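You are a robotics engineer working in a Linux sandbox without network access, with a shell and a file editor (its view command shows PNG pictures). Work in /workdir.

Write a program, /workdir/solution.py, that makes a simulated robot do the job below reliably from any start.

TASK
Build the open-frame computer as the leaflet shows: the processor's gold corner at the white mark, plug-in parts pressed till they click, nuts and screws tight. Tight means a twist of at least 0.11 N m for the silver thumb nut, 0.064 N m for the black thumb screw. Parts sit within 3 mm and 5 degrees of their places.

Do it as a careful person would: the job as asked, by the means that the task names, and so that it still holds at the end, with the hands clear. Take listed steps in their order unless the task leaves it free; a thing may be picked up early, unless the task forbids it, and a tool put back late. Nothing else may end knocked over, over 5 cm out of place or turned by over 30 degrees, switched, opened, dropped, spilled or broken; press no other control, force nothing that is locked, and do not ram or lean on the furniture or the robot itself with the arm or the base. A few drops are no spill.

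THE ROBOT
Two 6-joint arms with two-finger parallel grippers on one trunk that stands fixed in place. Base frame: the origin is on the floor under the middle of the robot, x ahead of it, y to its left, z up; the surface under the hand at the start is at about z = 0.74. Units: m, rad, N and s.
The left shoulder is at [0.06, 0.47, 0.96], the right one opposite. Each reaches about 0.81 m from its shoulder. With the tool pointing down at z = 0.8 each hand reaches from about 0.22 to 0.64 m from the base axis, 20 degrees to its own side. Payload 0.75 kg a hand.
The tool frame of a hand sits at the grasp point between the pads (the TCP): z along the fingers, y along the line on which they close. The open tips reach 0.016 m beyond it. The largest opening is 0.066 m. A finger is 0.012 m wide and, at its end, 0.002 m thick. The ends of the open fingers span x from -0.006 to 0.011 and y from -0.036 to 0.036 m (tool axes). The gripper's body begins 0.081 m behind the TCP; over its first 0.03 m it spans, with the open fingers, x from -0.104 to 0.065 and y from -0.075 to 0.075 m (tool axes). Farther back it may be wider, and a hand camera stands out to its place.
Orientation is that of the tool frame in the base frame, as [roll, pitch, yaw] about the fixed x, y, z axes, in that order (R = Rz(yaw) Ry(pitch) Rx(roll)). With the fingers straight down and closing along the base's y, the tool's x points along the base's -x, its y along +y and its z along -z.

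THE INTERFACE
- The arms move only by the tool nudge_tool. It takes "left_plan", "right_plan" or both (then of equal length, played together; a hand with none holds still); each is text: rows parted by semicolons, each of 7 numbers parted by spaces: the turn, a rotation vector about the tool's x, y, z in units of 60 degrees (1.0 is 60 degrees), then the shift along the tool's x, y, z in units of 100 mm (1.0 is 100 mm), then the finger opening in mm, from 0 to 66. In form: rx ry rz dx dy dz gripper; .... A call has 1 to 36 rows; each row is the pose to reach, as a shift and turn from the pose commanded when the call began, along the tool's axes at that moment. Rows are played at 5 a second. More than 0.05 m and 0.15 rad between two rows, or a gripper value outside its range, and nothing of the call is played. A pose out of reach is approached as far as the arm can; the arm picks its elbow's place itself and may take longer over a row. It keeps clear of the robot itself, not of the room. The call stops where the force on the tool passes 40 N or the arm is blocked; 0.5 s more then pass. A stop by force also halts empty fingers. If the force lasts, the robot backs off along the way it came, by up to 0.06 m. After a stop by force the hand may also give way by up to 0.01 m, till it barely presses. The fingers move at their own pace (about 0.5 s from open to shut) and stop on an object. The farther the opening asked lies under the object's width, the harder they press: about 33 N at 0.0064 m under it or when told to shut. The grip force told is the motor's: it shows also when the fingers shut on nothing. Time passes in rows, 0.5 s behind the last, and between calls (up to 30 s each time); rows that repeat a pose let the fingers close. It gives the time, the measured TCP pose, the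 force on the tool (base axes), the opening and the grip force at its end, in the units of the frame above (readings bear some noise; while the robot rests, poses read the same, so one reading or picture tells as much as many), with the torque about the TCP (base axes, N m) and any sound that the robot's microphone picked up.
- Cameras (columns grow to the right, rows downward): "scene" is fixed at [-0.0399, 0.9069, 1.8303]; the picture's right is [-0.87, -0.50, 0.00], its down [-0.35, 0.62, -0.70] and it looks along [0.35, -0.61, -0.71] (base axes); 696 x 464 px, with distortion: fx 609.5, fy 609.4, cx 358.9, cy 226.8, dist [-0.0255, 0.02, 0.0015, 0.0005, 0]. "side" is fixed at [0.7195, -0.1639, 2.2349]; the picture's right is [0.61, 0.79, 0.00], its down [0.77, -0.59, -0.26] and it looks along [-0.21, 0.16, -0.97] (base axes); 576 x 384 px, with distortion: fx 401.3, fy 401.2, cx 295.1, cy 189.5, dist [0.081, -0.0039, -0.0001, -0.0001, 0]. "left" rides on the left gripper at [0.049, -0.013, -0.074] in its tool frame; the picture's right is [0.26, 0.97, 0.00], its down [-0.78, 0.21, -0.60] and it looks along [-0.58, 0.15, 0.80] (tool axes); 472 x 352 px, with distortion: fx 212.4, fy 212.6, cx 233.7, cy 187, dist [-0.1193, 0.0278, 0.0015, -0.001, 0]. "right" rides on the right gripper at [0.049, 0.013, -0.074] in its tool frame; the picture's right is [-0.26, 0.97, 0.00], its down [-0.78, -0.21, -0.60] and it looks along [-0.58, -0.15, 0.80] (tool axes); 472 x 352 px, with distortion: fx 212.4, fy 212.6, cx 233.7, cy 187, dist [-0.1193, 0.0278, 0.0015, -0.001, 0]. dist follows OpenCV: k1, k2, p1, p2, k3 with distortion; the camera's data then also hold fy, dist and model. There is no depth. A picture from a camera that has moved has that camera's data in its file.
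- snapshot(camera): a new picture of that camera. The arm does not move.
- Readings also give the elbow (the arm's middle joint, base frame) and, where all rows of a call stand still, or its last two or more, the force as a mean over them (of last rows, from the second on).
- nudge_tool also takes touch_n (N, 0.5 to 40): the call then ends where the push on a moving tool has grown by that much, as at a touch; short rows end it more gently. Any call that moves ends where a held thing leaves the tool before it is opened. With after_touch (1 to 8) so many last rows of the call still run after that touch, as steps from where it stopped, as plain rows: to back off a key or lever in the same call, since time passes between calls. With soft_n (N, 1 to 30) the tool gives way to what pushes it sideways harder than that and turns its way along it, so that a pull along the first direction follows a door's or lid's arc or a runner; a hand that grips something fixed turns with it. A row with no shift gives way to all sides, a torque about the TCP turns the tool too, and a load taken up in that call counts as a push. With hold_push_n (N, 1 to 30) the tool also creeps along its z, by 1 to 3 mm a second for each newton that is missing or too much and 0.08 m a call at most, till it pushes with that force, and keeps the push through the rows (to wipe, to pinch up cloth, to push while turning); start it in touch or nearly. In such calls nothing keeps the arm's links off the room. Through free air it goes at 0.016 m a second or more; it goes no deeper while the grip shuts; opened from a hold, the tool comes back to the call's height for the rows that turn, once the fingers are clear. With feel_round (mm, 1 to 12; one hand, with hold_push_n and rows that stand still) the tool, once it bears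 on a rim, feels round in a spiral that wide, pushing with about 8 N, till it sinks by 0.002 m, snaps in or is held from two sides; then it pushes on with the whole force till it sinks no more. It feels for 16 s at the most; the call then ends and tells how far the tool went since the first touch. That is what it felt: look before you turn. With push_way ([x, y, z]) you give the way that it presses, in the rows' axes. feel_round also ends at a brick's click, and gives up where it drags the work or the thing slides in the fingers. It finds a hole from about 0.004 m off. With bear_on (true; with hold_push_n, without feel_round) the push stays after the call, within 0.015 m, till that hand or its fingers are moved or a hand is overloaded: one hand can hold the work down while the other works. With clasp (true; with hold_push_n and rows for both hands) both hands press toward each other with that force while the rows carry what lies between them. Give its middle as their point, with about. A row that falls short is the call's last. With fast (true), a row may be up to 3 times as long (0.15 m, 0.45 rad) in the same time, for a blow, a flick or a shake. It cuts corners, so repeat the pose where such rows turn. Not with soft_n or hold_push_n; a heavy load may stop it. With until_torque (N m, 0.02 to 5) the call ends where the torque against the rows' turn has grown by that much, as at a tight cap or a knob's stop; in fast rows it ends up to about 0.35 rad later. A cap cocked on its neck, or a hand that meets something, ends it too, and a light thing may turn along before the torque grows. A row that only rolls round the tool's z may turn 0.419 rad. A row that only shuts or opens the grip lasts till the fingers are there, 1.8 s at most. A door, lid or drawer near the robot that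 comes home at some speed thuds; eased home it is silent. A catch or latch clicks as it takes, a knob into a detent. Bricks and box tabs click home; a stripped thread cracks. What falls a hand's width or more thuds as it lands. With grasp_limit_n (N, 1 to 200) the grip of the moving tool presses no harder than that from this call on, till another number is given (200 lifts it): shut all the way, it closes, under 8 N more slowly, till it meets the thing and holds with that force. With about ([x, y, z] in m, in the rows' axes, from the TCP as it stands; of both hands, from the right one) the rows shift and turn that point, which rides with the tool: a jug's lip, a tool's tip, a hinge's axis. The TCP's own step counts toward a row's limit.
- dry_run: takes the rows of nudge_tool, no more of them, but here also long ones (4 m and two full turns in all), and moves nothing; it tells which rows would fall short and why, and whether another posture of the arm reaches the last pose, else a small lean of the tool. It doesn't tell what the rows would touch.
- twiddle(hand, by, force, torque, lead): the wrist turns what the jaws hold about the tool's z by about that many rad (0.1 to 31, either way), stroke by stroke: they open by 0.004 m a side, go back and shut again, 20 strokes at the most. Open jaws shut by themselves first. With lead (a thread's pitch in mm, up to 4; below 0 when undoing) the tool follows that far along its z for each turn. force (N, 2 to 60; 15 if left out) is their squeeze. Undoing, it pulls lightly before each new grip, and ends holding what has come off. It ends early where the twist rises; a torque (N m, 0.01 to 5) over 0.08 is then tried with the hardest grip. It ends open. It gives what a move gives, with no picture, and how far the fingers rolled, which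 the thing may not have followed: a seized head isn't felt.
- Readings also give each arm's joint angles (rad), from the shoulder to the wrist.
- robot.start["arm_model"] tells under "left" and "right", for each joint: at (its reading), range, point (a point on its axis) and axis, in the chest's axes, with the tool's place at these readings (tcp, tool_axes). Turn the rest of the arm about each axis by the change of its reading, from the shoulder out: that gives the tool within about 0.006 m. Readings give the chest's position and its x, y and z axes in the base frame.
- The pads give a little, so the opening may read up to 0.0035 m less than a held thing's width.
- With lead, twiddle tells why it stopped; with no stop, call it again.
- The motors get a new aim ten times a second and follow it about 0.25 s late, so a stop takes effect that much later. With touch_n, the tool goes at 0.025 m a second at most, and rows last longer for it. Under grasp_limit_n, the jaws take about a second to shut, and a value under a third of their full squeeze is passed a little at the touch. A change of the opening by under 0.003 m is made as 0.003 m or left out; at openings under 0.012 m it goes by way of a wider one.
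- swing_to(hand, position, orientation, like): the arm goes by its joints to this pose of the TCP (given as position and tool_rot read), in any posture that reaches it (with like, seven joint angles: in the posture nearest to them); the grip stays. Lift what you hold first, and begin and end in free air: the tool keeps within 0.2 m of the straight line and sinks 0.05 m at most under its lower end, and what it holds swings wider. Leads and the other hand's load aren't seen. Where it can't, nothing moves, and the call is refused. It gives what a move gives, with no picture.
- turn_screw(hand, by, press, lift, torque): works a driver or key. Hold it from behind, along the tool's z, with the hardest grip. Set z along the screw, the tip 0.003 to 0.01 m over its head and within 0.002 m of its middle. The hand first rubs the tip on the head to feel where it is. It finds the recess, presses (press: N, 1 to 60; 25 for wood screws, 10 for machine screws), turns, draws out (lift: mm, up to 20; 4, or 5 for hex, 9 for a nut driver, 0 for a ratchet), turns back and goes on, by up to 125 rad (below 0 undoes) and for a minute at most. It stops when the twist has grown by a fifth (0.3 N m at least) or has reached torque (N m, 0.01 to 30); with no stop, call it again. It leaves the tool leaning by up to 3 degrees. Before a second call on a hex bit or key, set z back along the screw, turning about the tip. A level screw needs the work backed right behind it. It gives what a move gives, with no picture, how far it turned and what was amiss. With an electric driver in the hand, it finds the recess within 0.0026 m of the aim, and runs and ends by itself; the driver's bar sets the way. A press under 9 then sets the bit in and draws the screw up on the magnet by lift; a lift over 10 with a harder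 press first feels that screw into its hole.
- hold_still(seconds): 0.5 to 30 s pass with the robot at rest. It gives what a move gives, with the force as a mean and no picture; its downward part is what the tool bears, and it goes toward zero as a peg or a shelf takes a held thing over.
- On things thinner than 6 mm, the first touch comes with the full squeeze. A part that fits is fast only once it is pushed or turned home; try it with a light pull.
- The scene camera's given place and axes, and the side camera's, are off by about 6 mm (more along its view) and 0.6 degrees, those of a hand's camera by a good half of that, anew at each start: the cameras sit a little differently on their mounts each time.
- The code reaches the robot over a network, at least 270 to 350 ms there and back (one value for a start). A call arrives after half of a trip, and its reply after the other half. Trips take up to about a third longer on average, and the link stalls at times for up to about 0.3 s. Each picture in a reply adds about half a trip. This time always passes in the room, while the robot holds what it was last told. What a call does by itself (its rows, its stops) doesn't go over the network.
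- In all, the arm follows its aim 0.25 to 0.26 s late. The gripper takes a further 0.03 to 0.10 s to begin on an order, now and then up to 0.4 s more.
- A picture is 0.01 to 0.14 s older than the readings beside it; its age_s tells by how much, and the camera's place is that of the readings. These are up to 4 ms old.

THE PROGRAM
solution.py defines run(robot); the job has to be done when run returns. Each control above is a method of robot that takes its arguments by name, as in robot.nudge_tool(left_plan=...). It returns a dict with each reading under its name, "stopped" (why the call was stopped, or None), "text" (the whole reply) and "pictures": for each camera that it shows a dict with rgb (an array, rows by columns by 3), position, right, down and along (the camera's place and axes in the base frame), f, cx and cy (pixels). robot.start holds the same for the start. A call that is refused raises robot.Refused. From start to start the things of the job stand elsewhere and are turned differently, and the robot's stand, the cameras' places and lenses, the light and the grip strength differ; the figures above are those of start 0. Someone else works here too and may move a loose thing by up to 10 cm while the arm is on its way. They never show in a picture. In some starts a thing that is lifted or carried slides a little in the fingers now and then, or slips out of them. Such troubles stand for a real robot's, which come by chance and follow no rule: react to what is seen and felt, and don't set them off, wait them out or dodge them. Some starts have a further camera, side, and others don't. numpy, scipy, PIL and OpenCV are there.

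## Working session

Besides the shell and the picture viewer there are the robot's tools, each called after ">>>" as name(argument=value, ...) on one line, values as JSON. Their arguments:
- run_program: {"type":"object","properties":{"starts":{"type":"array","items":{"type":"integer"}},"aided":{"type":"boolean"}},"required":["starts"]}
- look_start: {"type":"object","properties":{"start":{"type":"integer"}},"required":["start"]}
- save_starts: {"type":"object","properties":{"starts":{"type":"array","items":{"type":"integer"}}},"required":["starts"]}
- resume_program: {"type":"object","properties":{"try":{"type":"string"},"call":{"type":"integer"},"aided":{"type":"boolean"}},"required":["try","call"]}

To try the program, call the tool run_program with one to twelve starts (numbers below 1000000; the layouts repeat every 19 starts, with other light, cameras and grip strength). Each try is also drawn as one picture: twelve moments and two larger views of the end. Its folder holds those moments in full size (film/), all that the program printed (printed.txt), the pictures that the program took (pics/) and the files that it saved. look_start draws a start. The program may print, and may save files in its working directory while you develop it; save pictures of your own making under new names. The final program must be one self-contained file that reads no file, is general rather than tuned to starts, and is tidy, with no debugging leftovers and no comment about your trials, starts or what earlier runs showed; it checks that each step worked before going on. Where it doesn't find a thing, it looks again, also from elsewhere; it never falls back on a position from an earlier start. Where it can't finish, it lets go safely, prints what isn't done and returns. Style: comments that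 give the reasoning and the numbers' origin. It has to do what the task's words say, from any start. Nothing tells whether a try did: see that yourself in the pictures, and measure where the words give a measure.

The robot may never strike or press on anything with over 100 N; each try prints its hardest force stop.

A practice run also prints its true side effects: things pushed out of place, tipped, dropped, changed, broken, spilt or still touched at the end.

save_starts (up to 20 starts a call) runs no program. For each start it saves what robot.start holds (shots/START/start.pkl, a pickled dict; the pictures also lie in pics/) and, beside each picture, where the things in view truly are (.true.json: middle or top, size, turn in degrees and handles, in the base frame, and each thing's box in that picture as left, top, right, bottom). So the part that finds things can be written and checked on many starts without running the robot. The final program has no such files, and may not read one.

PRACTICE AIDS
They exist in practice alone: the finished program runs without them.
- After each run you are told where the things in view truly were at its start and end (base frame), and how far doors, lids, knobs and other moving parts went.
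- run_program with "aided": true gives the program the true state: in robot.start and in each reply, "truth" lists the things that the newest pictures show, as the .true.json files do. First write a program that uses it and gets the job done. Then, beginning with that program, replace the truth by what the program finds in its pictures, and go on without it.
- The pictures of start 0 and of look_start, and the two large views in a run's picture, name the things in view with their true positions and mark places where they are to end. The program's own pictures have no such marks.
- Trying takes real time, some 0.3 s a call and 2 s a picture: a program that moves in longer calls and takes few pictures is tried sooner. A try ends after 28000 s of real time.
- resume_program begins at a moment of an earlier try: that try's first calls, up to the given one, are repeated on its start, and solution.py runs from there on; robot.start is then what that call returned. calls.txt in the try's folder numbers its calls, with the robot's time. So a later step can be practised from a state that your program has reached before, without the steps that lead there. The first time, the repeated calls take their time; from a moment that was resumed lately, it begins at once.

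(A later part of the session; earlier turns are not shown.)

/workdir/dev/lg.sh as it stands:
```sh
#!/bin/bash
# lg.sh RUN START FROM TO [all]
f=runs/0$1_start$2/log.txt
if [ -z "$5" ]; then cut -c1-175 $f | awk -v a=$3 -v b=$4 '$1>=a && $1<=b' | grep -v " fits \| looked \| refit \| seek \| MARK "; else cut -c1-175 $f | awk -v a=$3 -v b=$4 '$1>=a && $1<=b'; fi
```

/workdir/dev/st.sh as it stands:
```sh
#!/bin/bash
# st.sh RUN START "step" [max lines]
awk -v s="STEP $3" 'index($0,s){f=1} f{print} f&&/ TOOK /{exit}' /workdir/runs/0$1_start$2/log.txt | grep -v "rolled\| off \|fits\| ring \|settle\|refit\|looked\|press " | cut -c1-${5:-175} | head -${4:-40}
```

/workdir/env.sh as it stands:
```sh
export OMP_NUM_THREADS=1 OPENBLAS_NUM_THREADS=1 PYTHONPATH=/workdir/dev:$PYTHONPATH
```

```bash
cd /workdir; . ./env.sh; cat src/h_moves.py; dev/st.sh 35 226 "screw 2" 70 | cut -c1-220
```

```text
# ----------------------------------------------------------------------------------------------
# Moving about: what is free, a way there, and rows that the soft joints follow closely.
# ----------------------------------------------------------------------------------------------

LIMB = Shape(rod('hand', (0, 0), 38, (-30, 330), sides=8))


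@functools.lru_cache(maxsize=8)
def hand_cloud(opening_mm):
    """Points on the hand, each with the room that it needs: the fingertips none, the far parts more."""
    finger = Shape(FINGER + PAD)
    tip, root = finger.cloud(2.2 * MM), finger.cloud(8 * MM)
    one = np.vstack([tip[tip[:, 2] > 0], root[root[:, 2] <= 0]]) + Y * opening_mm / 2 * MM
    points = np.vstack([one, one * [1, -1, 1], BODY.cloud(22 * MM)])
    return points, np.clip(-points[:, 2] * 0.06, 0, 8 * MM)


def effort(q):
    """A price for a posture: the arm is clumsy with a nearly straight elbow or wrist, and near its limits."""
    leeway = np.minimum(q - Arm.LOW, Arm.HIGH - q)
    return np.where(leeway.min(-1) > 0, np.exp(-np.maximum(leeway, 0) / 0.25) @ [1, 1, 1.5, 1, 1.5, 1], np.inf)


def travel(a, b):
    """About how many seconds lie between two postures."""
    return (np.abs(b - a) * [2.2, 2, 1.6, 1.4, 1.4, 1.4]).max(-1)


class Mover(Bench):
    SAFE = 20 * MM  # the room kept on the way, where the ends allow it: a moving hand strays by a centimetre or more

    def __init__(self, robot):
        super().__init__(robot)
        self.floor = TABLE + 0.15  # nothing on the bench is taller; lowered once the bench has been seen

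    def obstacles(self, arm, skip=(), other=True):
        found = [(STAND, np.eye(4))] + [(t.part.shape, t.T) for t in self.things.values() if t.found and t.arm is not arm and t not in skip]
        if other:
            other = self.other(arm)
            *_, elbow, wrist = other.links(other.q)
            found += [(BODY, other.hand), (fingers(round(other.width / MM)), other.hand),
                      *((LIMB, pose(aligning(Z, b - a), a)) for a, b in ((other.shoulder, elbow), (elbow, wrist)))]
        return found

    def rooms(self, points, needs, obstacles):
        """For the table, the walls and each obstacle: the least gap to each set of points, less what each point needs."""
        count, flat = points.shape[1], points.reshape(-1, 3).astype(np.float32)
        needs, rooms = np.broadcast_to(needs, count), np.full((len(obstacles) + 2, len(points)), Shape.REACH)
        rooms[0] = (points[..., 2] - needs).min(1) - self.floor
        rooms[1] = 0.635 - (np.abs(points[..., 1]) + needs).max(1)  # There may be a wall beyond the ends of the stand.
        for room, (shape, T) in zip(rooms[2:], obstacles):
            corners = apply(T, shape.outline)
            low, high = corners.min(0) - Shape.REACH, corners.max(0) + Shape.REACH
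            near = np.nonzero(flat[:, 2] < high[2])[0]
            near = near[((flat[near] > low) & (flat[near] < high)).all(1)]
            if len(near):
                np.minimum.at(room, near // count, shape.gap(apply(inv(T), flat[near])) - needs[near % count])
        return rooms

    def hand_rooms(self, arm, q, opening, obstacles, load=None):
        """The same for the arm in each of these postures; load is more points that ride with the hand."""
        points, needs = hand_cloud(round(opening / MM))
        if load is not None:
            points, needs = np.vstack([points, load]), np.r_[needs, np.zeros(len(load))]
        hands = arm.hand_at(q)
        points = apply(hands, points)
        nearest = np.argmin(points[..., 0].min(1))
        obstacles = [*obstacles, (KEEP_OFF, hands[nearest] @ inv(arm.fk(q[nearest])))]
        *_, elbow, wrist = arm.links(q)
        forearm = elbow[:, None] + np.linspace(0.3, 1, 8)[:, None] * (wrist - elbow)[:, None]
        # The hand must also miss its own upper arm.
        upper = (elbow - arm.shoulder)[:, None]
        offset = points[:, ::4] - arm.shoulder
        along = np.clip((offset * upper).sum(2, keepdims=True) / arm.UPPER ** 2, 0, 1)
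        return np.vstack([np.minimum(self.rooms(points, needs, obstacles), self.rooms(forearm, 0, obstacles) * 3 - 60 * MM),
                          np.linalg.norm(offset - along * upper, axis=2).min(1) - 60 * MM])

    def path_rooms(self, arm, path):
        if arm.held:
            return self.hand_rooms(arm, path, arm.width, self.obstacles(arm), apply(arm.held.estimate.value, arm.held.part.cloud))
        return self.hand_rooms(arm, path, arm.opening, self.obstacles(arm))

    @staticmethod
    def through(postures, seconds=0.06):
        """Postures close together along straight lines in the joints."""
        return np.vstack([postures[:1]] + [np.linspace(a, b, int(travel(a, b) / seconds) + 2)[1:]
                                           for a, b in zip(postures, postures[1:])])

    def is_free(self, arm, postures, end_rooms, safe):
        """Near its ends a way may come as close to a thing as the end itself does."""
        for seconds in (0.35, 0.06):
            path = self.through(postures, seconds)
            gone = np.r_[0, np.cumsum(travel(path[:-1], path[1:]))]
            gained = np.maximum(np.array([gone, gone[-1] - gone]) - 0.25, 0) * 1.5 * safe
            wanted = np.minimum((end_rooms[..., None] + gained).min(1) - 2 * MM, safe)
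            if (self.path_rooms(arm, path) < wanted).any():
                return False
        return True

    def rising(self, arm, q):
        """Postures 2 cm apart that take the hand up: aslant where something is close, and inward as far as the reach calls for."""
        heights, T = np.arange(0, 0.21, 0.02)[:, None, None], arm.fk(q)
        inward = unit((arm.shoulder - T[:3, 3]) * [1, 1, 0]) * np.arange(0, 0.2, 0.005)[:, None]
        best = None
        for slant in (0 * X, *(rz(np.arange(0, 360, 45)) @ X / 2), *(rz(np.arange(0, 360, 45)) @ X)):
            options = arm.ik(moved(T, Z * heights + slant * np.minimum(heights, 0.06) + inward))
            way = [q, *(np.clip(o[np.argmax(o[:, 2] > arm.LOW[2])], arm.LOW, arm.HIGH) for o in options[1:])]
            rooms = self.path_rooms(arm, self.through(way[:6], 0.06)).min(0, initial=12 * MM)
            if best is None or rooms[1:].min() + rooms.mean() > best[0]:
                best = rooms[1:].min() + rooms.mean(), way
            if (np.diff(rooms) > -0.5 * MM).all():
                break
        return best[1]

    def route(self, arm, goal):
        """Postures to pass on a free way to the goal: straight, else over the top, else by a random detour."""
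        end_rooms = self.path_rooms(arm, np.array([arm.q, goal]))
        if self.is_free(arm, [arm.q, goal], end_rooms, self.SAFE):
            return [arm.q, goal]
        ups, downs = self.rising(arm, arm.q), self.rising(arm, goal)
        ways = [ups[:a + 1] + downs[b::-1] for a, b in itertools.product((0, 2, 4, 6, 10), repeat=2)]
        ways.sort(key=lambda way: travel(np.array(way[:-1]), np.array(way[1:])).sum())
        for a, b in RANDOM.integers(11, size=(40, 2)):
            middle = (ups[a] + downs[b]) / 2 + RANDOM.normal(size=6) * [0.4, 0.3, 0.3, 0.5, 0.4, 0.5]
            ways.append([*ups[:a + 1], np.clip(middle, arm.LOW, arm.HIGH), *downs[b::-1]])
        for safe, way in itertools.product((self.SAFE, self.SAFE / 2, self.SAFE / 4, 0), ways):
            if self.is_free(arm, way, end_rooms, safe):
                return way
        raise Trouble('no free way for the arm')

    def follow(self, arm, path, speeds, wobble=0):
        """Plays a fine path at these speeds (m a row). Each joint is led by its friction in the way that it goes."""
        poses = arm.fk(path)
        shift = np.linalg.norm(np.diff(poses[:, :3, 3], axis=0), axis=1)
        angle = np.linalg.norm(turn_of(poses[1:, :3, :3] @ poses[:-1, :3, :3].swapaxes(1, 2)), axis=1)
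        time = np.maximum(np.maximum(shift / speeds, angle / np.minimum(0.11, speeds * 6)), travel(path[:-1], path[1:]) / 0.25)
        time = np.r_[0, np.cumsum(time + 1e-6)]
        ticks = np.linspace(0, time[-1], int(time[-1]) + 2)
        rows = np.stack([np.interp(ticks, time, joint) for joint in path.T], 1)
        lead = np.tanh(np.diff(rows, axis=0) / 1.5e-3) * np.abs(arm.FRICTION) * 0.75
        rows = [q - arm.sag(q) for q in rows[1:]]
        if wobble:
            rows = arm.wobbling(rows, wobble)
        else:
            rows = [*(rows + lead), rows[-1] + lead[-1], rows[-1]]
        arm.play(rows)

    def go(self, arm, goal, opening=None):
        """To a posture by a free way, slower where there is little room."""
        arm.opening = opening or arm.opening
        path = self.through(self.route(arm, goal))
        self.follow(arm, path, np.clip(self.path_rooms(arm, path).min(0)[1:] * 1.5, 10 * MM, 36 * MM))

    def rise(self, arm):
        self.follow(arm, self.through(self.rising(arm, arm.q)[:3]), 10 * MM)

    def park(self, arm):
        """Folds an arm up over its own end of the bench."""
        goal = np.array([0.0, -0.55, 1.9, 0.0, 1.5, 0.0])
        if travel(arm.q, goal) > 0.1:
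            self.go(arm, goal)

    def clear_for(self, arm, *places):
        """Takes the other arm away if it is near these places."""
        other = self.other(arm)
        if not other.held and min(norm((other.hand[:3, 3] - place)[:2]) for place in places) < 0.33:
            self.park(other)

    def note(self, *words):
        pass

    def slide(self, arm, hand, speed=12 * MM, wobble=0):
        """Takes the hand straight to a pose."""
        step = change(arm.hand, hand)
        shares = np.linspace(0, 1, 3 + int(norm(step[:3]) / (4 * MM) + norm(step[3:]) / 0.03))
        path = arm.joints_for(changed(arm.hand, shares[:, None] * step))
        if arm.leeway(path).min() < -0.15:
            raise Trouble('a straight move is out of reach')
        self.follow(arm, path, speed, wobble)

    def viewpoint(self, arm, target, distance, elevations=(75, 60, 45), points=None, price=None, skip=None, avoid=()):
        """A posture that shows the target in the half of the picture that the fingers leave free."""
        azimuth, elevation, roll = (a.ravel() * DEG for a in np.meshgrid(np.arange(0, 360, 20), elevations, np.arange(0, 360, 20)))
        R = spin(2, azimuth) @ spin(1, np.pi / 2 + elevation) @ spin(2, roll)
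        cameras = pose(R @ aligning([0, -0.25, 1], Z), target - R[..., 2] * distance)
        q = arm.joints_for(cameras @ inv(arm.mount.value))
        cost = effort(q) + 0.3 * travel(arm.q, q) + 0.3 * (elevations[0] * DEG - elevation) + (price(cameras) if price else 0)
        obstacles, best = self.obstacles(arm, [skip]), None
        order = np.argsort(cost)[:np.isfinite(cost).sum()]
        for first in range(0, len(order), 30):
            batch = order[first:first + 30]
            for k in batch[self.hand_rooms(arm, q[batch], arm.OPEN, self.obstacles(arm) + list(avoid)).min(0) > 15 * MM]:
                hidden = 0 if points is None else self.hidden(cameras[k, :3, 3], points, obstacles)
                if best is None or cost[k] + 4 * hidden < best[0]:
                    best = cost[k] + 4 * hidden, q[k]
            if best and (best[0] < cost[batch[-1]] or first > 200):
                break
        if best is None:
            raise Trouble('no place to look from')
        return best[1]

    @staticmethod
    def hidden(eye, points, obstacles):
        """The share of the points that an eye cannot see."""
        covered = np.zeros(len(points), bool)
        for shape, T in obstacles:
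            hit, depth, *_ = shape.cast(apply(inv(T), eye), (points - eye) @ T[:3, :3])
            covered[hit[depth < 0.96]] = True
        return covered.mean()
973 2547 STEP screw 2
979 2560 marks s0.55@224,-293 s0.22@251,-353 s0.12@307,-243 s0.01@301,-99 s-0.09@219,-156
981 2565 inspect screw 2 0.58 0.336 [226.4 -290.8 753.1] [-0.5 0.866 0]
983 2572 inspect screw 2 0.724 0.344 [227.1 -290.8 753.1] [-0.5 0.866 0]
983 2572 as other 0.0716
983 2572 LEG screw 2 right 15.6 False [-0.115 -0.215 -0.97] [-0.115 -0.215 -0.97] [0.248 -0.254 0.753] [-1 0 0.004] True SHOVE
983 2572    truth black thumb screw 2.57e+03 [0.227 -0.295 0.753] 30 90 [0.745 0.761]
983 2572    truth black thumb screw 2.57e+03 [0.403 -0.08 0.868] -108 0 [0.856 0.879]
985 2607 confirm screw 2 0.843
986 2610 TROUBLE screw 2 row 8 (row 8: the arm would meet the robot's body; short by 0.005 m and 0.035 rad)
998 2632 marks s0.51@227,-291 s0.06@261,-348 s0.06@224,-182 s0.02@306,-234 s-0.04@218,-234
1000 2637 inspect screw 2 0.927 0.555 [226.5 -290.7 753.1] [-0.5 0.866 0]
1002 2642 inspect screw 2 0.824 0.465 [226.5 -290.7 753.1] [-0.5 0.866 0]
1002 2642 as other 0.134
1002 2642 LEG screw 2 right 17.6 False [-0.196 -0.146 -0.97] [-0.196 -0.146 -0.97] [0.229 -0.323 0.753] [-1 0 0.006] True SHOVE
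1002 2642    truth black thumb screw 2.64e+03 [0.227 -0.295 0.753] 30 90 [0.745 0.761]
1002 2642    truth black thumb screw 2.64e+03 [0.403 -0.08 0.868] -108 0 [0.856 0.879]
1004 2679 confirm screw 2 0.871
1005 2683 TROUBLE screw 2 row 10 (row 10: the arm would meet the robot's body; short by 0.005 m and 0.035 rad)
1017 2705 marks s0.57@226,-292 s0.37@319,-118 s0.27@168,-126 s0.18@261,-348 s0.01@322,-236
1019 2711 inspect screw 2 0.716 0.459 [227.1 -290.7 753.1] [-0.5 0.866 0]
1021 2716 inspect screw 2 0.785 0.388 [227.1 -290.7 753] [-0.5 0.866 0]
1021 2716 as other 0.0879
1021 2716 LEG screw 2 right 15.5 False [-0.01 -0.244 -0.97] [-0.01 -0.244 -0.97] [0.247 -0.251 0.753] [-1 0 0.013] True SHOVE
1021 2716    truth black thumb screw 2.72e+03 [0.227 -0.295 0.753] 30 90 [0.745 0.761]
1021 2716    truth black thumb screw 2.72e+03 [0.403 -0.08 0.868] -108 0 [0.856 0.879]
1023 2752 confirm screw 2 0.899
1024 2756 TROUBLE screw 2 row 10 (row 10: the arm would meet the robot's body; short by 0.004 m and 0.017 rad)
1036 2780 marks s0.57@225,-294 s0.15@252,-353 s-0.00@311,-236 s-0.07@218,-192 s-0.10@217,-167
1038 2786 inspect screw 2 0.733 0.42 [226.4 -290.8 753] [-0.5 0.866 0]
1040 2794 inspect screw 2 0.785 0.361 [227.1 -290.8 753] [-0.5 0.866 0]
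1040 2794 as other 0.145
1040 2794 LEG screw 2 right 16.1 False [-0.313 0.22 -0.924] [-0.313 0.22 -0.924] [0.248 -0.253 0.753] [-1 0 -0.006] True SHOVE
1040 2794    truth black thumb screw 2.79e+03 [0.227 -0.295 0.753] 30 90 [0.745 0.761]
1040 2794    truth black thumb screw 2.79e+03 [0.403 -0.08 0.868] -108 0 [0.856 0.879]
1042 2829 confirm screw 2 0.77
1047 2840 shove [-0.9 -0.9 -1] [-1.1 0.5 1.9] [11.5 52.8 0] 0.0158
1048 2845 shoved [12.1 54.8 -0.2] -0.495 [2.1 1.9 0]
1052 2851 inspect screw 2 0 0 [230.9 -244.8 756.8] [0 0 1]
1053 2851    truth black thumb screw 2.85e+03 [0.221 -0.275 0.757] 60 180 [0.746 0.769]
1053 2851    truth black thumb screw 2.85e+03 [0.403 -0.08 0.868] -108 0 [0.856 0.879]
1059 2863 marks s0.47@230,-281 s0.11@310,-240 s0.11@308,-100 s0.10@286,-100 s-0.00@262,-341
1061 2868 inspect screw 2 0.535 0.366 [230 -281.5 753] [0.669 -0.743 0]
1063 2874 inspect screw 2 0.434 0.395 [233.5 -282.9 763.6] [0.669 -0.743 0]
1065 2878 inspect screw 2 0.403 0.305 [233.5 -282.9 763.6] [0.669 -0.743 0]
1067 2885 inspect screw 2 0.357 0.253 [233.5 -280.8 763.6] [0.809 -0.588 0]
1067 2885 as other 0.0237
1067 2885 LEG screw 2 right 2.86 True [-0.392 0.294 -0.872] [-0.003 0.866 -0.5] [0.468 -0.079 0.862] [0 -0.001 1] True 
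1069 2894 confirm screw 2 0.488
1075 2908 shut 1.9 14 0.1
1075 2908 TROUBLE screw 2 the fingers do not hold the part
1087 2932 marks s0.45@231,-278 s0.25@261,-349 s0.14@302,-98 s0.12@313,-245 s-0.01@209,-161
1089 2936 inspect screw 2 0.638 0.411 [237.6 -277.1 763.6] [0.978 -0.208 0]
1091 2942 inspect screw 2 0.418 0.261 [232 -276.4 753] [1 0 0]
1093 2947 inspect screw 2 0.377 0.305 [232 -277.1 753] [1 0 0]
1095 2952 inspect screw 2 0.393 0.307 [232 -277.8 753] [1 0 0]
1095 2952 as other 0.155
1095 2952 LEG screw 2 right 7.14 True [-0.139 -0.003 -0.99] [0.254 0.958 -0.13] [0.468 -0.079 0.862] [0.001 -0.001 1] True 
1097 2972 confirm screw 2 0.27
1102 2984 shut 13.2 14 7.1
1103 2986 shut 12.7 14 32.9
1105 2988 lifted 12.7 [0.4 -0.4 1.1 0.2 1.5 -0.1]
1109 3000 over [0.1 0 39.6] [1 -0.2 -0] [2.3 1.9 -0.3] 12.7
1112 3004 hover [-0.7 -0.6 18.1] [-0.526 -0.013 0.135] [-2.8 -2.7 1.8] 12.7
1113 3009 down [-0.2 -0.4 7.9] [-0.353 0.28 -0.207] [0.4 0.6 5.2] 12.7
1116 3014 SHIFTED [0.406 0.498 0.096 0.126 0.127]
1116 3014 seen [1.2 1.9 -0.5] [3.8 -1 -0.2] [-2.6 -1.6 7.1] 12.7
1117 3018 slid [1 1.1 -0] [0.253 -0.084 -0.255] [2.9 3.3 4.4] 12.7
1119 3018 home? [0.8 1.2 -0.5] [1.5 -0.3 -0.2] [2.9 3.3 4.4] 12.7
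1124 3025 let go [0.9 2.2 -0.7] [0.228 -0.411 -0.328]
```

```bash
cd /workdir; . ./env.sh; dev/lg.sh 35 226 1105 1260 | cut -c1-200 | grep -v "truth.*0.403" | head -60; cd dev; timeout 250 python3 why2.py 35_218 576 cooler 6
```

```text
1105 2988 lifted 12.7 [0.4 -0.4 1.1 0.2 1.5 -0.1]
1109 3000 over [0.1 0 39.6] [1 -0.2 -0] [2.3 1.9 -0.3] 12.7
1111 3004 settle [0.5 0.2 -2.1] [-0.096 0.048 -0.125]
1112 3004 hover [-0.7 -0.6 18.1] [-0.526 -0.013 0.135] [-2.8 -2.7 1.8] 12.7
1113 3009 down [-0.2 -0.4 7.9] [-0.353 0.28 -0.207] [0.4 0.6 5.2] 12.7
1114 3014 ring [0.5 0.6 7.5] [0.018 -0.256 -0.113] [-2.6 -1.6 7.1] 12.7
1116 3014 SHIFTED [0.406 0.498 0.096 0.126 0.127]
1116 3014 seen [1.2 1.9 -0.5] [3.8 -1 -0.2] [-2.6 -1.6 7.1] 12.7
1117 3018 slid [1 1.1 -0] [0.253 -0.084 -0.255] [2.9 3.3 4.4] 12.7
1119 3018 home? [0.8 1.2 -0.5] [1.5 -0.3 -0.2] [2.9 3.3 4.4] 12.7
1124 3025 let go [0.9 2.2 -0.7] [0.228 -0.411 -0.328]
1124 3025    truth black thumb screw 3.02e+03 [0.465 -0.083 0.871] 171 80 [0.859 0.882]
1129 3041 settle [0 -1.1 -0.8] [0.283 -0.33 0.1]
1131 3044 settle [-0.5 1.6 6.3] [0.619 -0.34 0.059]
1133 3047 settle [-0.193 0.082 -0.111] [-0.061 0.002 0.041]
1133 3047 twist right [0 0.001 -1] [0.193 -0.065 0.111] [0.8 0.9 0.8 0 1.5 -0.8]
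1135 3051 off [-1 -0.9 1.6]
1138 3067 rolled 5.79 15.4 30.8 [-0.08 0.15 0.1] [1.5 1.9 4.2]
1140 3072 off [1.2 -1.7 3.2]
1142 3074 settle [1.1 0.5 2.1] [0 0 0]
1145 3091 rolled 5.79 13 21.8 [0.01 -0.03 0.13] [0.3 0.3 3.6]
1147 3096 off [-0.3 -0.1 -1.7]
1148 3098 TROUBLE screw 2 the screw is not on its thread
1163 3135 again 0.33/0.14 0.41/0.16 0.39/0.32
1171 3156 marks s0.17@456,-166 s0.11@476,-178 s0.11@489,11 s0.02@489,-84 s0.00@510,-153
1173 3163 inspect screw 2 0.201 0.19 [450.8 -159.9 753] [1 0 0]
1175 3167 inspect screw 2 0.321 0.258 [482.7 -181.8 753] [-0.5 -0.866 0]
1177 3174 inspect screw 2 0.278 0.266 [478.5 -179 753] [-0.105 -0.995 0]
1180 3184 inspect screw 2 0.102 0.0915 [487.2 1.7 756.4] [-0.309 -0.951 0]
1183 3197 inspect screw 2 0.212 0.189 [483.7 -88.4 756.4] [0.914 0.407 0]
1189 3212 marks s0.25@170,-177 s0.11@307,-102 s0.02@180,-82 s-0.01@262,-344 s-0.07@264,-274
1191 3219 inspect screw 2 0.385 0.384 [161.3 -175.9 746.7] [-0.5 -0.866 0]
1193 3227 inspect screw 2 0 0 [297.5 -111.1 756.8] [0 0 1]
1213 3282 marks s0.37@459,-317 s0.31@456,-175 s0.26@396,-322 s0.21@393,-238 s0.11@260,-346
1215 3291 inspect screw 2 0.264 0.259 [456.4 -318.2 752.9] [-0.105 -0.995 0]
1216 3297 FAILED screw 2  self.evidence([self.look(place, 0.125, (60, 45, 75) if views else (85, 75, 60), place[None], views)])
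1222 3308 TOOK screw 2 762 real 6.17e+03 cpu 585
1222 3308 STEP disk
1222 3308 LEG disk left 0.277 True [-0.004 -0.004 -1] [0.001 0.001 -1] [0.422 0.204 0.75] [0.001 0.001 1] True 
1224 3312 confirm disk 0.282
1226 3315 settle [0.1 -0.4 -2.3] [0.128 0.137 -0.045]
1228 3319 settle [0.7 -0.4 1.6] [0.079 -0.393 0.013]
1229 3322 shut 5.9 7 32.9
1231 3324 lifted 5.9 [-0.7 -0.4 -1.9 0.1 -0.3 0]
1235 3334 over [2.4 -3.3 48.4] [0.1 -1 0.2] [5.3 -4.6 0.9] 5.9
1237 3338 settle [-0.9 1 -0.4] [0.048 0.023 0.136]
1238 3342 settle [-1.6 -0.6 2.3] [0.002 0.069 -0.055]
1240 3344 settle [1.4 -1.5 2.7] [-0.522 -0.491 0.018]
1241 3347 settle [-0.7 1 1.9] [0.247 0.132 0.036]
1242 3347 hover [-0.3 -0.5 24.9] [0.015 0.091 0.323] [3.2 -2.8 -2.6] 5.9
1243 3350 down [-2.4 1 17] [0.208 0.374 -0.162] [2.5 -1 0.6] 5.9
1244 3355 ring [-2.3 1.1 12] [0.341 0.446 0.017] [-2.6 1.5 -2.3] 5.9
1245 3360 ring [-1.7 0.3 7.3] [0.429 0.693 -0.068] [-1 -0.1 -0.1] 5.9
1246 3365 ring [-1.5 0.7 2] [0.408 0.712 -0.119] [-2.3 0 -0.7] 5.9
1247 3370 ring [-0.234 -0.698 0.575] [0.394 0.589 0.098] [-3.4 1.7 7.3] 5.9
1249 3370 seen [-1 -1.7 -1.1] [-0 1.7 0.2] [-3.4 1.7 7.3] 5.9
1250 3374 slid [-0.5 -0.7 -1.4] [-0.041 0.101 0.002] [2.1 -1.2 2.6] 5.9
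1251 3376 press 6 [-0.6 -0.4 2.8] [-0.7 1.3 11]
1252 3379   * nudge_tool None heard: snap
1252 3379 press 9.5 [-0.6 0 1.8] [2.6 -2.1 17.9]
576 True [[-0.94 -0.    0.33  0.56]
 [ 0.33 -0.01  0.94  0.48]
 [ 0.    1.    0.01  0.79]
 [ 0.    0.    0.    1.  ]]
[(576, [0.421, 0.379, 0.792], -91.0, 0), (576, [0.595, 0.528, 0.792], -91.0, 93)]
left 45 0.3 [ 0. 23. 81.] [ 0.23  0.68 -0.7 ] room -3.1 stand 30.0
left 47 0.3 [ 0. 23. 82.] [ 0.2   0.58 -0.79] room -2.7 stand 30.0
left 49 0.3 [ 0. 23. 82.] [ 0.17  0.48 -0.86] room -3.8 stand 30.0
left 50 0.3 [ 0. 24. 82.] [ 0.13  0.37 -0.92] room -2.8 wall 2.8
left 48 0.3 [ 0. 23. 82.] [ 0.17  0.48 -0.86] room -4.0 wall 19.8
left 51 0.3 [ 0. 24. 82.] [ 0.13  0.37 -0.92] room -3.4 stand 30.0
12.342907 left False [0. 0. 0.] [0.56 0.47 0.79]
5.869340419769287
```

```bash
cd /workdir/dev; . ../env.sh; timeout 200 python3 show.py 35_218:486,497,538,540+35_217:999 cooler 130; grep -h " again \| confirm " ../runs/035_start*/log.txt | awk '{print $3,$4,$5,$6,$7}' | grep again | head -60 | tr '\n' ';'
```

```text
again 0.08/-0.60   ;again 0.58/1.24   ;again 0.36/2.24 0.78/2.89  ;again 0.40/1.82 0.40/1.82  ;again 0.60/1.74 0.47/2.02  ;again 0.59/1.77 0.47/2.10  ;again 0.60/1.78 0.45/1.97  ;again 0.57/1.74 0.46/2.15  ;again 0.60/1.74 0.46/2.10  ;again 0.66/1.39 0.66/1.36 0.66/1.35 ;again 0.53/1.70   ;again 0.56/1.77   ;again -0.01/-0.41   ;again -0.05/-1.47   ;again 0.47/2.06   ;again 0.62/2.31 0.00/-1.45  ;again -0.25/-2.06   ;again 0.14/0.49   ;again 0.61/2.60   ;again -0.10/-1.75   ;again 0.14/0.12   ;again 0.12/0.83   ;again 0.73/1.81 0.73/1.80  ;again 0.72/1.89 0.72/1.90  ;again 0.67/1.40 0.68/1.41  ;again 0.63/1.52 0.63/1.53  ;again 0.65/1.59 0.65/1.55  ;again 0.66/1.49 0.66/1.49  ;again 0.50/2.56   ;again 0.64/2.71   ;again 0.59/2.76   ;again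 0.62/2.61   ;again 0.57/2.57   ;again 0.55/2.34   ;again 0.11/-0.55 0.10/-0.50 0.11/-0.56 ;again 0.43/0.67   ;again 0.44/0.66   ;again 0.42/0.54   ;again 0.43/0.69   ;again 0.33/0.14 0.41/0.16 0.39/0.32 ;
```

View /tmp/a.png

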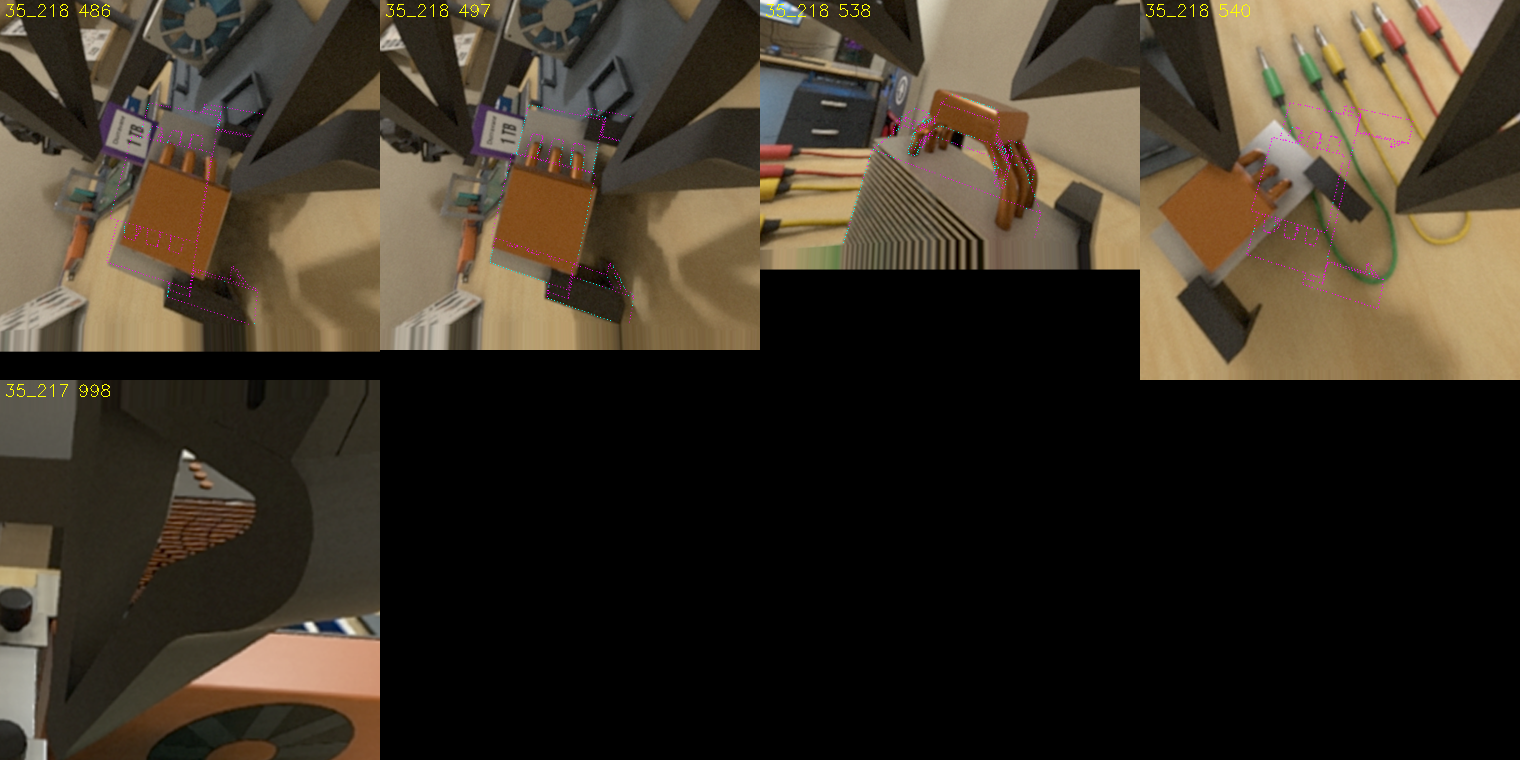

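```bash
cd /workdir; . ./env.sh; sed -n '/def track(/,/def calibrate/p' src/g_bench.py; sed -n '/def fit(/,/def track(/p' src/g_bench.py; grep -n "^def pinch" -A26 src/c_parts.py
```

```text
    def track(self, thing, view, least=0.16):
        """Corrects a thing's pose by a view, if it fits there; returns the fit."""
        fit, accept = self.fit(view, thing.name, thing.J)
        if fit.quality > least:
            accept()
        return fit

    def loosen_grip(self, thing, size=1.0):
        """A thing may have slid between the pads, or swung about them."""
        about = lever(thing.estimate.value[:3, 3] - TIP / 2)
        self.belief.loosen(thing.estimate, about @ spread(np.array([1, 0.1, 1]) * size, np.array([0.2, 3, 0.2]) * size) @ about.T)

    def track_held(self, thing, view):
        """A held part may be farther off than a fit reaches. If it fits badly, it is also tried at some shifts along the pads."""
        before, fit = self.belief.saved(), self.track(thing, view)
        results = [(fit.quality + 0.25, fit, self.belief.saved())]
        for way in (X, -X, Z, -Z) if fit.quality < 0.25 and fit.weight > 12 else ():
            self.belief.restore(before)
            thing.estimate.value = moved(thing.estimate.value, way * 5.5 * MM)
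            self.loosen_grip(thing, 1.5)
            fit = self.track(thing, view)
            results.append((fit.quality * (fit.weight > 12), fit, self.belief.saved()))
        _, fit, belief = max(results, key=lambda result: result[0])
        if fit is not results[0][1]: self.note('SHIFTED', [result[0] for result in results])
        self.belief.restore(belief)
        return fit

    def calibrate(self, arm):
    def fit(self, view, name, J):
        """Fits a shape whose pose has the errors J; returns the fit and the means to take it into the filter."""
        T = self.refresh(view).scene[name][1]
        carry = lever(T[:3, 3] - view.T[:3, 3])
        J = J - carry @ view.arm.carried(view.arm.mount, view.q)
        # The filter no longer holds the unsteady error of a hand that has moved on since the picture.
        cov = self.belief.doubt(J) + FIT + (0 if view.q is view.arm.q else 2 * carry @ REST @ carry.T)
        fit = Fit(view, name, T, cov)
        return fit, lambda: self.belief.update(J, cov, change(T, fit.T), fit.info)

    def track(self, thing, view, least=0.16):
140:def pinch(point, across, width, way=-Z, swing=45, beyond=6, price=0.0):
141-    """Grips on a point (mm) that close along across, and come along way or up to swing degrees off it.
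142-
143-    The tips reach beyond mm past the point.
144-    """
145-    grips = []
146-    for angle, side in itertools.product(np.arange(-swing, swing + 1, 7.5), (1, -1)):
147-        y, z = side * unit(across), turn(unit(across) * angle * DEG) @ unit(way)
148-        hand = pose(np.c_[np.cross(y, z), y, z], np.array(point) * MM) @ at(0, 0, beyond - 16)
149-        if beyond == 0:  # Then it is the corners of a leaning hand's tips that come down to the point.
150-            hand = moved(hand, -unit(way) * max(np.array([-6, 6]) * (hand[:3, 0] @ unit(way))) * MM)
151-        grips.append(Grip(hand, hand, width * MM, price + (angle / 40) ** 2))
152-    return grips
153-
154-
155-def along_top(middle, way, shifts, across, width, beyond):
156-    """Grips on the top edge of a flat part, the dearer the farther from its centre of mass."""
157-    return [grip for shift in shifts for grip in pinch(middle + way * shift, across, width, beyond=beyond, price=(shift / 32) ** 2)]
158-
159-
160-def repeated(grips, turns):
161-    """The grips, carried over to other sides of a part."""
162-    return [grip._replace(hand=hand, carried=hand) for grip in grips for hand in turns @ grip.hand]
163-
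164-
165-def round_grips(height, width, beyond, length):
166-    """Grips on the thick end of a nut or screw: when it stands, upright or on its head, and to 5.2 mm under its axis when it lies.
```

```bash
cd /workdir; . ./env.sh; sed -n '/^class View/,/^class Evidence/p' src/d_vision.py; sed -n '/    def cast/,/^$/p' src/a_geom.py; grep -n "KEEP_OFF\|^BODY\|^STAND" -A3 src/c_parts.py | head -40
```

```text
class View:
    """A picture without its lens distortion. T is the camera's pose, scene the (shape, pose) pairs in it."""

    def __init__(self, picture):
        height, width = picture['rgb'].shape[:2]
        self.f = picture['f']
        # Barrel distortion squeezes the rim, so the straightened picture needs a border.
        border = 48 if picture['dist'][0] < -0.05 else 0
        self.size = np.array([width, height]) + 2 * border
        self.middle = np.array([picture['cx'], picture['cy']]) + border
        raw = np.array([[self.f, 0, picture['cx']], [0, picture['fy'], picture['cy']], [0, 0, 1]])
        flat = np.array([[self.f, 0, self.middle[0]], [0, self.f, self.middle[1]], [0, 0, 1]])
        u, v = cv2.initUndistortRectifyMap(raw, np.array(picture['dist'], float), None, flat,
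                                           tuple(map(int, self.size)), cv2.CV_32FC1)
        self.rgb = cv2.remap(picture['rgb'], u, v, cv2.INTER_CUBIC, borderMode=cv2.BORDER_REPLICATE)
        self.valid = (u > 2) & (v > 2) & (u < width - 3) & (v < height - 3)
        self.image = opponent(self.rgb)
        self.T, self.scene = camera_pose(picture), {}

    def project(self, points):
        """Pixels and depths of points given in the base frame."""
        p = (points - self.T[:3, 3]) @ self.T[:3, :3]
        return p[..., :2] / np.maximum(p[..., 2:], 1e-3) * self.f + self.middle, p[..., 2]

    def rays(self, pixels):
        """Directions in the base frame, one unit of depth long."""
        flat = (pixels - self.middle) / self.f
        return np.concatenate([flat, np.ones_like(flat[..., :1])], -1) @ self.T[:3, :3].T

    def lookup(self, plane, pixels):
        u, v = (np.clip(np.rint(pixels[..., a]), 0, self.size[a] - 1).astype(int) for a in (0, 1))
        return plane[v, u]

    def inside(self, pixels):
        return self.lookup(self.valid, pixels) & (pixels >= 0).all(-1) & (pixels < self.size).all(-1)

    def cast(self, pixels, scene):
        """What the scene shows at these pixels: depth, index of the thing (-1: none), material, normal."""
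        rays = self.rays(pixels.reshape(-1, 2))
        lengths = np.linalg.norm(rays, axis=1)
        depth, thing = np.full(len(rays), np.inf), np.full(len(rays), -1)
        material, normal = np.zeros(len(rays), int), np.zeros((len(rays), 3))
        for n, (shape, T) in enumerate(scene.values()):
            to_centre = apply(T, shape.centre) - self.T[:3, 3]
            gap = to_centre @ to_centre - shape.radius ** 2
            near = np.nonzero(rays @ to_centre >= (lengths * np.sqrt(gap) if gap > 0 else -np.inf))[0]
            for part in np.array_split(near, 1 + len(near) // 20000) if len(near) else ():
                i, t, solid, face = shape.cast(apply(inv(T), self.T[:3, 3]), rays[part] @ T[:3, :3])
                front = t < depth[part[i]]
                i = part[i[front]]
                depth[i], thing[i], material[i] = t[front], n, shape.material[solid[front]]
                normal[i] = face[front] @ T[:3, :3].T
        size = pixels.shape[:-1]
        return depth.reshape(size), thing.reshape(size), material.reshape(size), normal.reshape(*size, 3)


def shaded(material, normal):
    """Expected colours: the light comes from above, so upright faces are about a third darker."""
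    return COLOUR[material] - (0.35 * (1 - np.maximum(normal[..., 2:], -0.5)) * X).astype(np.float32)


class Edges:
    """The visible edge points of one thing, each with how well the picture fits at offsets across it."""
    HALF, RANGE = 6, 16  # samples on each side: of the expected profile, of the search

    def __init__(self, view, name, T, step, most=700):
        shape = view.scene[name][0]
        scene = {**view.scene, name: (shape, T)}
        self.step = step
        facing = np.einsum('nkd,nd->nk', shape.edge_faces, apply(inv(T), view.T[:3, 3]) - shape.edge_point) > 0
        sharp = (shape.edge_faces[:, 0] * shape.edge_faces[:, 1]).sum(1) < 0.85
        k = np.nonzero(np.where(sharp, facing.any(1), facing[:, 0] != facing[:, 1]))[0]
        points = apply(T, shape.edge_point[k])
        pixels, depth = view.project(points)
        along = view.project(points + shape.edge_step[k] @ T[:3, :3].T)[0] - pixels
        length = np.linalg.norm(along, axis=1) * (view.inside(pixels) & (depth > 0.02))
        pitch = max(3, 2 * step, length.sum() / (2.5 * most))
        keep = np.nonzero(shape.edge_rank[k] < length / pitch)[0]
        seen = view.cast(pixels[keep], scene)[0] > depth[keep] - 0.7 * MM
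        keep = keep[seen]
        along = along[keep] / length[keep, None]
        across = along[:, ::-1] * [1, -1]

        offsets = (np.arange(2 * self.HALF) - self.HALF + 0.5) * step
        far, thing, material, normal = view.cast(pixels[keep, None] + offsets[:, None] * across[:, None], scene)
        own = thing == list(scene).index(name)
        a, b = self.HALF - 1, self.HALF
        same = material[:, a] == material[:, b]
        real = (own[:, a] | own[:, b]) & ~(same & ((normal[:, a] * normal[:, b]).sum(1) > 0.9))
        # Where a hand passes in front, its rough outline could be taken for the thing's.
        real &= ~(~own & (material == MATERIAL['hand']) & (far < depth[keep, None] + 3 * MM)).any(1)
        keep, along, across = keep[real], along[real], across[real]
        self.index, self.pixels, self.across = k[keep], pixels[keep], across
        self.count = len(keep)
        if self.count == 0:
            return
        # An edge counts by the contrast that it should have; a faint one may show either way round.
        expected = shaded(material[real], normal[real])
        contrast = np.linalg.norm(expected[:, b] - expected[:, a], axis=1)
        self.unsure = (same | SHINY[material[:, a]] | SHINY[material[:, b]])[real]
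        self.unsure |= np.abs(expected[:, b, 0] - expected[:, a, 0]) < 0.3
        self.weight = np.clip(contrast / 0.7, 0.2, 1) * np.where(same[real], 0.5, 1)
        self.match(view, along, expected)

        # Pixels across the edge for each metre that the point moves, then for each change of the pose.
        flat = (self.pixels - view.middle) / view.f
        self.pull = np.c_[across, -(across * flat).sum(1)] @ view.T[:3, :3].T * (view.f / depth[keep, None])
        self.J = np.c_[self.pull, np.cross(points[keep] - T[:3, 3], self.pull)]

    def match(self, view, along, expected):
        """Correlates the expected change of colour across each edge with the picture's, at every offset."""
        step, reach = self.step, self.HALF + self.RANGE
        offsets = (np.arange(2 * reach) - reach + 0.5) * step
        line = self.pixels[:, None] + offsets[:, None] * self.across[:, None]
        image = cv2.GaussianBlur(view.image, (0, 0), max(0.5, 0.8 * step))
        profile = sum(cv2.remap(image, (line + along[:, None] * s * max(1, step)).astype(np.float32), None,
                                cv2.INTER_LINEAR, borderMode=cv2.BORDER_REPLICATE) for s in (-1, 0, 1)) / 3
        slope = np.lib.stride_tricks.sliding_window_view(np.diff(profile, axis=1), 2 * self.HALF - 1, axis=1)
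        taps = np.arange(2 * self.HALF - 1) - self.HALF + 1
        window, blur = np.exp(-taps ** 2 / 32), max(1, 0.95 / step)
        # The cameras blur hue about twice as much as brightness.
        wanted = np.stack([gaussian_filter1d(np.diff(expected[..., c], axis=1), max(blur, width / step), axis=1, mode='constant')
                           for c, width in enumerate((0, 1.5, 1.5))], -1)
        bump = np.exp(-taps ** 2 / (2 * blur ** 2))
        # A contrast of about 0.12 in log units is where an edge begins to stand out of the grain.
        energy = np.sqrt(np.einsum('nsct,t->ns', slope ** 2, window) + 0.12 ** 2 / (3.5 * blur))

        def matched(channels):
            pattern = wanted[..., channels]
            return (np.einsum('nsct,ntc->ns', slope[:, :, channels], pattern * window[:, None])
                    / np.sqrt(np.einsum('ntc,t->n', pattern ** 2, window) + 0.03 ** 2)[:, None])
        # Where it is unsure which side is brighter, any step of brightness will do if the hue does not speak against it.
        hue = matched(slice(1, 3))
        loose = (slope[:, :, 0] @ (bump * window)) ** 2 / (bump ** 2 @ window) + hue * np.abs(hue)
        fit = np.maximum(matched(slice(0, 3)), np.sqrt(np.maximum(loose, 0)) * self.unsure[:, None])
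        self.fit = np.clip(fit / energy, 0, 1) ** 3

        # The nearest peak of the fit for each offset, to a fraction of a sample.
        f, grid = self.fit, np.arange(2 * self.RANGE + 1)
        left, mid, right = f[:, :-2], f[:, 1:-1], f[:, 2:]
        top = (mid >= left) & (mid > right) & (mid > 0.1)
        self.peak_at = (grid[1:-1] - self.RANGE + 0.5 * (right - left) / (2 * mid - left - right + 1e-6)) * step
        self.peak = mid * top

    def score(self, changes):
        """The summed fit after each of many changes of the pose."""
        k = np.rint(changes @ self.J.T / self.step).astype(int) + self.RANGE
        inside = (k >= 0) & (k <= 2 * self.RANGE)
        return np.where(inside, self.fit[np.arange(self.count), np.clip(k, 0, 2 * self.RANGE)], 0.1) @ self.weight

    def targets(self, offsets, width):
        """For points at these offsets: the offset of the edge that each belongs to, and how sure that is."""
        vote = self.peak * np.exp(-0.5 * np.minimum(((self.peak_at - offsets[:, None]) / width) ** 2, 60))
        best = (np.arange(self.count), vote.argmax(1))
        return self.peak_at[best], vote[best] * self.weight


class Fit:
    """The pose of one thing in one view, from a guess T with covariance cov."""
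    # Neighbouring edge points err alike, so each counts as if it were good to only this many pixels.
    PIXEL = 1.6

    def __init__(self, view, name, T, cov):
        self.T, self.info, self.quality, self.weight = T, np.zeros((6, 6)), 0.0, 0.0
        prior = np.linalg.inv(cov)
        edges = Edges(view, name, T, 1.0, 300)
        if edges.count < 8:
            return
        doubt = np.sqrt(np.einsum('ni,ij,nj->n', edges.J, cov, edges.J).mean())
        steps = [s for s, least in ((3.0, 14), (2.0, 6), (1.0, 1.5)) if doubt > least] + [0.7, 0.5]
        for step in steps:
            edges = Edges(view, name, self.T, step, 400 if step >= 1 else 700)
            if edges.count < 8:
                self.T, self.info = T, np.zeros((6, 6))
                return
            so_far = change(T, self.T)
            starts = self.scatter(edges, prior, so_far) if step >= 1 else [np.zeros(6)]
            results = [self.polish(edges, prior, so_far, d) for d in starts]
            _, d, self.info, sure = max(results, key=lambda r: r[0])
            self.T = changed(self.T, d)
        self.weight = edges.weight.sum()
        self.quality = sure.sum() / self.weight

    @staticmethod
    def scatter(edges, prior, so_far):
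        """Random changes within the prior and the edges' search range; the best are starts for polishing."""
        cov = np.linalg.inv(prior + edges.J.T @ edges.J / edges.count / (0.3 * edges.RANGE * edges.step) ** 2)
        root = np.linalg.cholesky(cov)
        best = np.zeros((1, 6))
        for size in (1.2, 0.5, 0.25):
            tries = np.vstack([best, best[RANDOM.integers(len(best), size=700)]
                               + RANDOM.normal(size=(700, 6)) @ root.T * size])
            merit = edges.score(tries) - np.einsum('ni,ij,nj->n', tries + so_far, prior, tries + so_far)
            best = tries[np.argsort(-merit)[:12]]
        return [np.zeros(6), *best[:9:3]]

    def polish(self, edges, prior, so_far, d):
        for width in np.array([2.5, 2, 1.6, 1.4, 1.2, 1.2]) * max(edges.step, 0.7):
            target, sure = edges.targets(edges.J @ d, width)
            weighted = edges.J.T * sure / (self.PIXEL * max(edges.step, 1)) ** 2
            info = weighted @ edges.J
            d = np.linalg.solve(info + prior, weighted @ target - prior @ so_far)
        return sure.sum() - (d + so_far) @ prior @ (d + so_far), d, info, sure


# ----------------------------------------------------------------------------------------------
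# Finding a thing whose pose is not known: by how well its colours explain the pictures.
# ----------------------------------------------------------------------------------------------

class Evidence:
    def cast(self, eye, rays):
        """First hits of rays from one point: which rays hit, how far along, the solid and the normal."""
        rays = rays.astype(np.float32)
        with np.errstate(divide='ignore', invalid='ignore'):
            enter, leave = np.float32(0), np.float32(np.inf)
            for a in range(3):
                t0, t1 = ((end[:, a] - eye[a]).astype(np.float32) / rays[:, a, None] for end in (self.low, self.high))
                enter, leave = np.maximum(enter, np.minimum(t0, t1)), np.minimum(leave, np.maximum(t0, t1))
            i, k = np.nonzero(enter <= leave)
            slope = np.einsum('nfd,nd->nf', self.planes[k, :, :3], rays[i])
            t = -(self.planes[..., :3] @ eye + self.planes[..., 3]).astype(np.float32)[k] / slope
        entries = np.where(slope < 0, t, -np.inf)
        enter, leave = entries.max(1), np.where(slope >= 0, t, np.inf).min(1)
        hits = np.nonzero((enter <= leave) & (enter > 0))[0]
        hits = hits[np.lexsort((enter[hits], i[hits]))]
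        hits = hits[np.unique(i[hits], return_index=True)[1]]
        return i[hits], enter[hits], k[hits], self.planes[k[hits], entries[hits].argmax(1), :3]
113:STAND = Shape(box('hand', (-50, 183), 640, (769, 836))
114-              + mirrored(rod('hand', (60, 470), 110, (832, 850)) + rod('hand', (60, 470), 65, (850, 990)), 1))
115-# What the robot itself keeps a hand out of, going by its readings. It is mapped with dry runs; 8 mm are added for a wobble.
116:KEEP_OFF = Shape(box('hand', (-50, 184), 640, (769, 836))
117-                 + mirrored(rod('hand', (60, 470), 116, (832, 915), end_radius=90) + rod('hand', (60, 470), 90, (915, 1000)), 1))
118-
119-# The hand in its tool frame; the finger is drawn shut, on the +y side.
--
125:BODY = Shape(box('hand', (-20, 25), 76, (-104, -80)) + box('hand', (25, 68), 30, (-100, -70))
126-             + box('hand', (-32, 17), 22, (-130, -82)) + box('hand', (-110, -32), 27, (-138, -95))
127-             + rod('hand', (0, 0), 33, (-230, -130), sides=8))
128-
```

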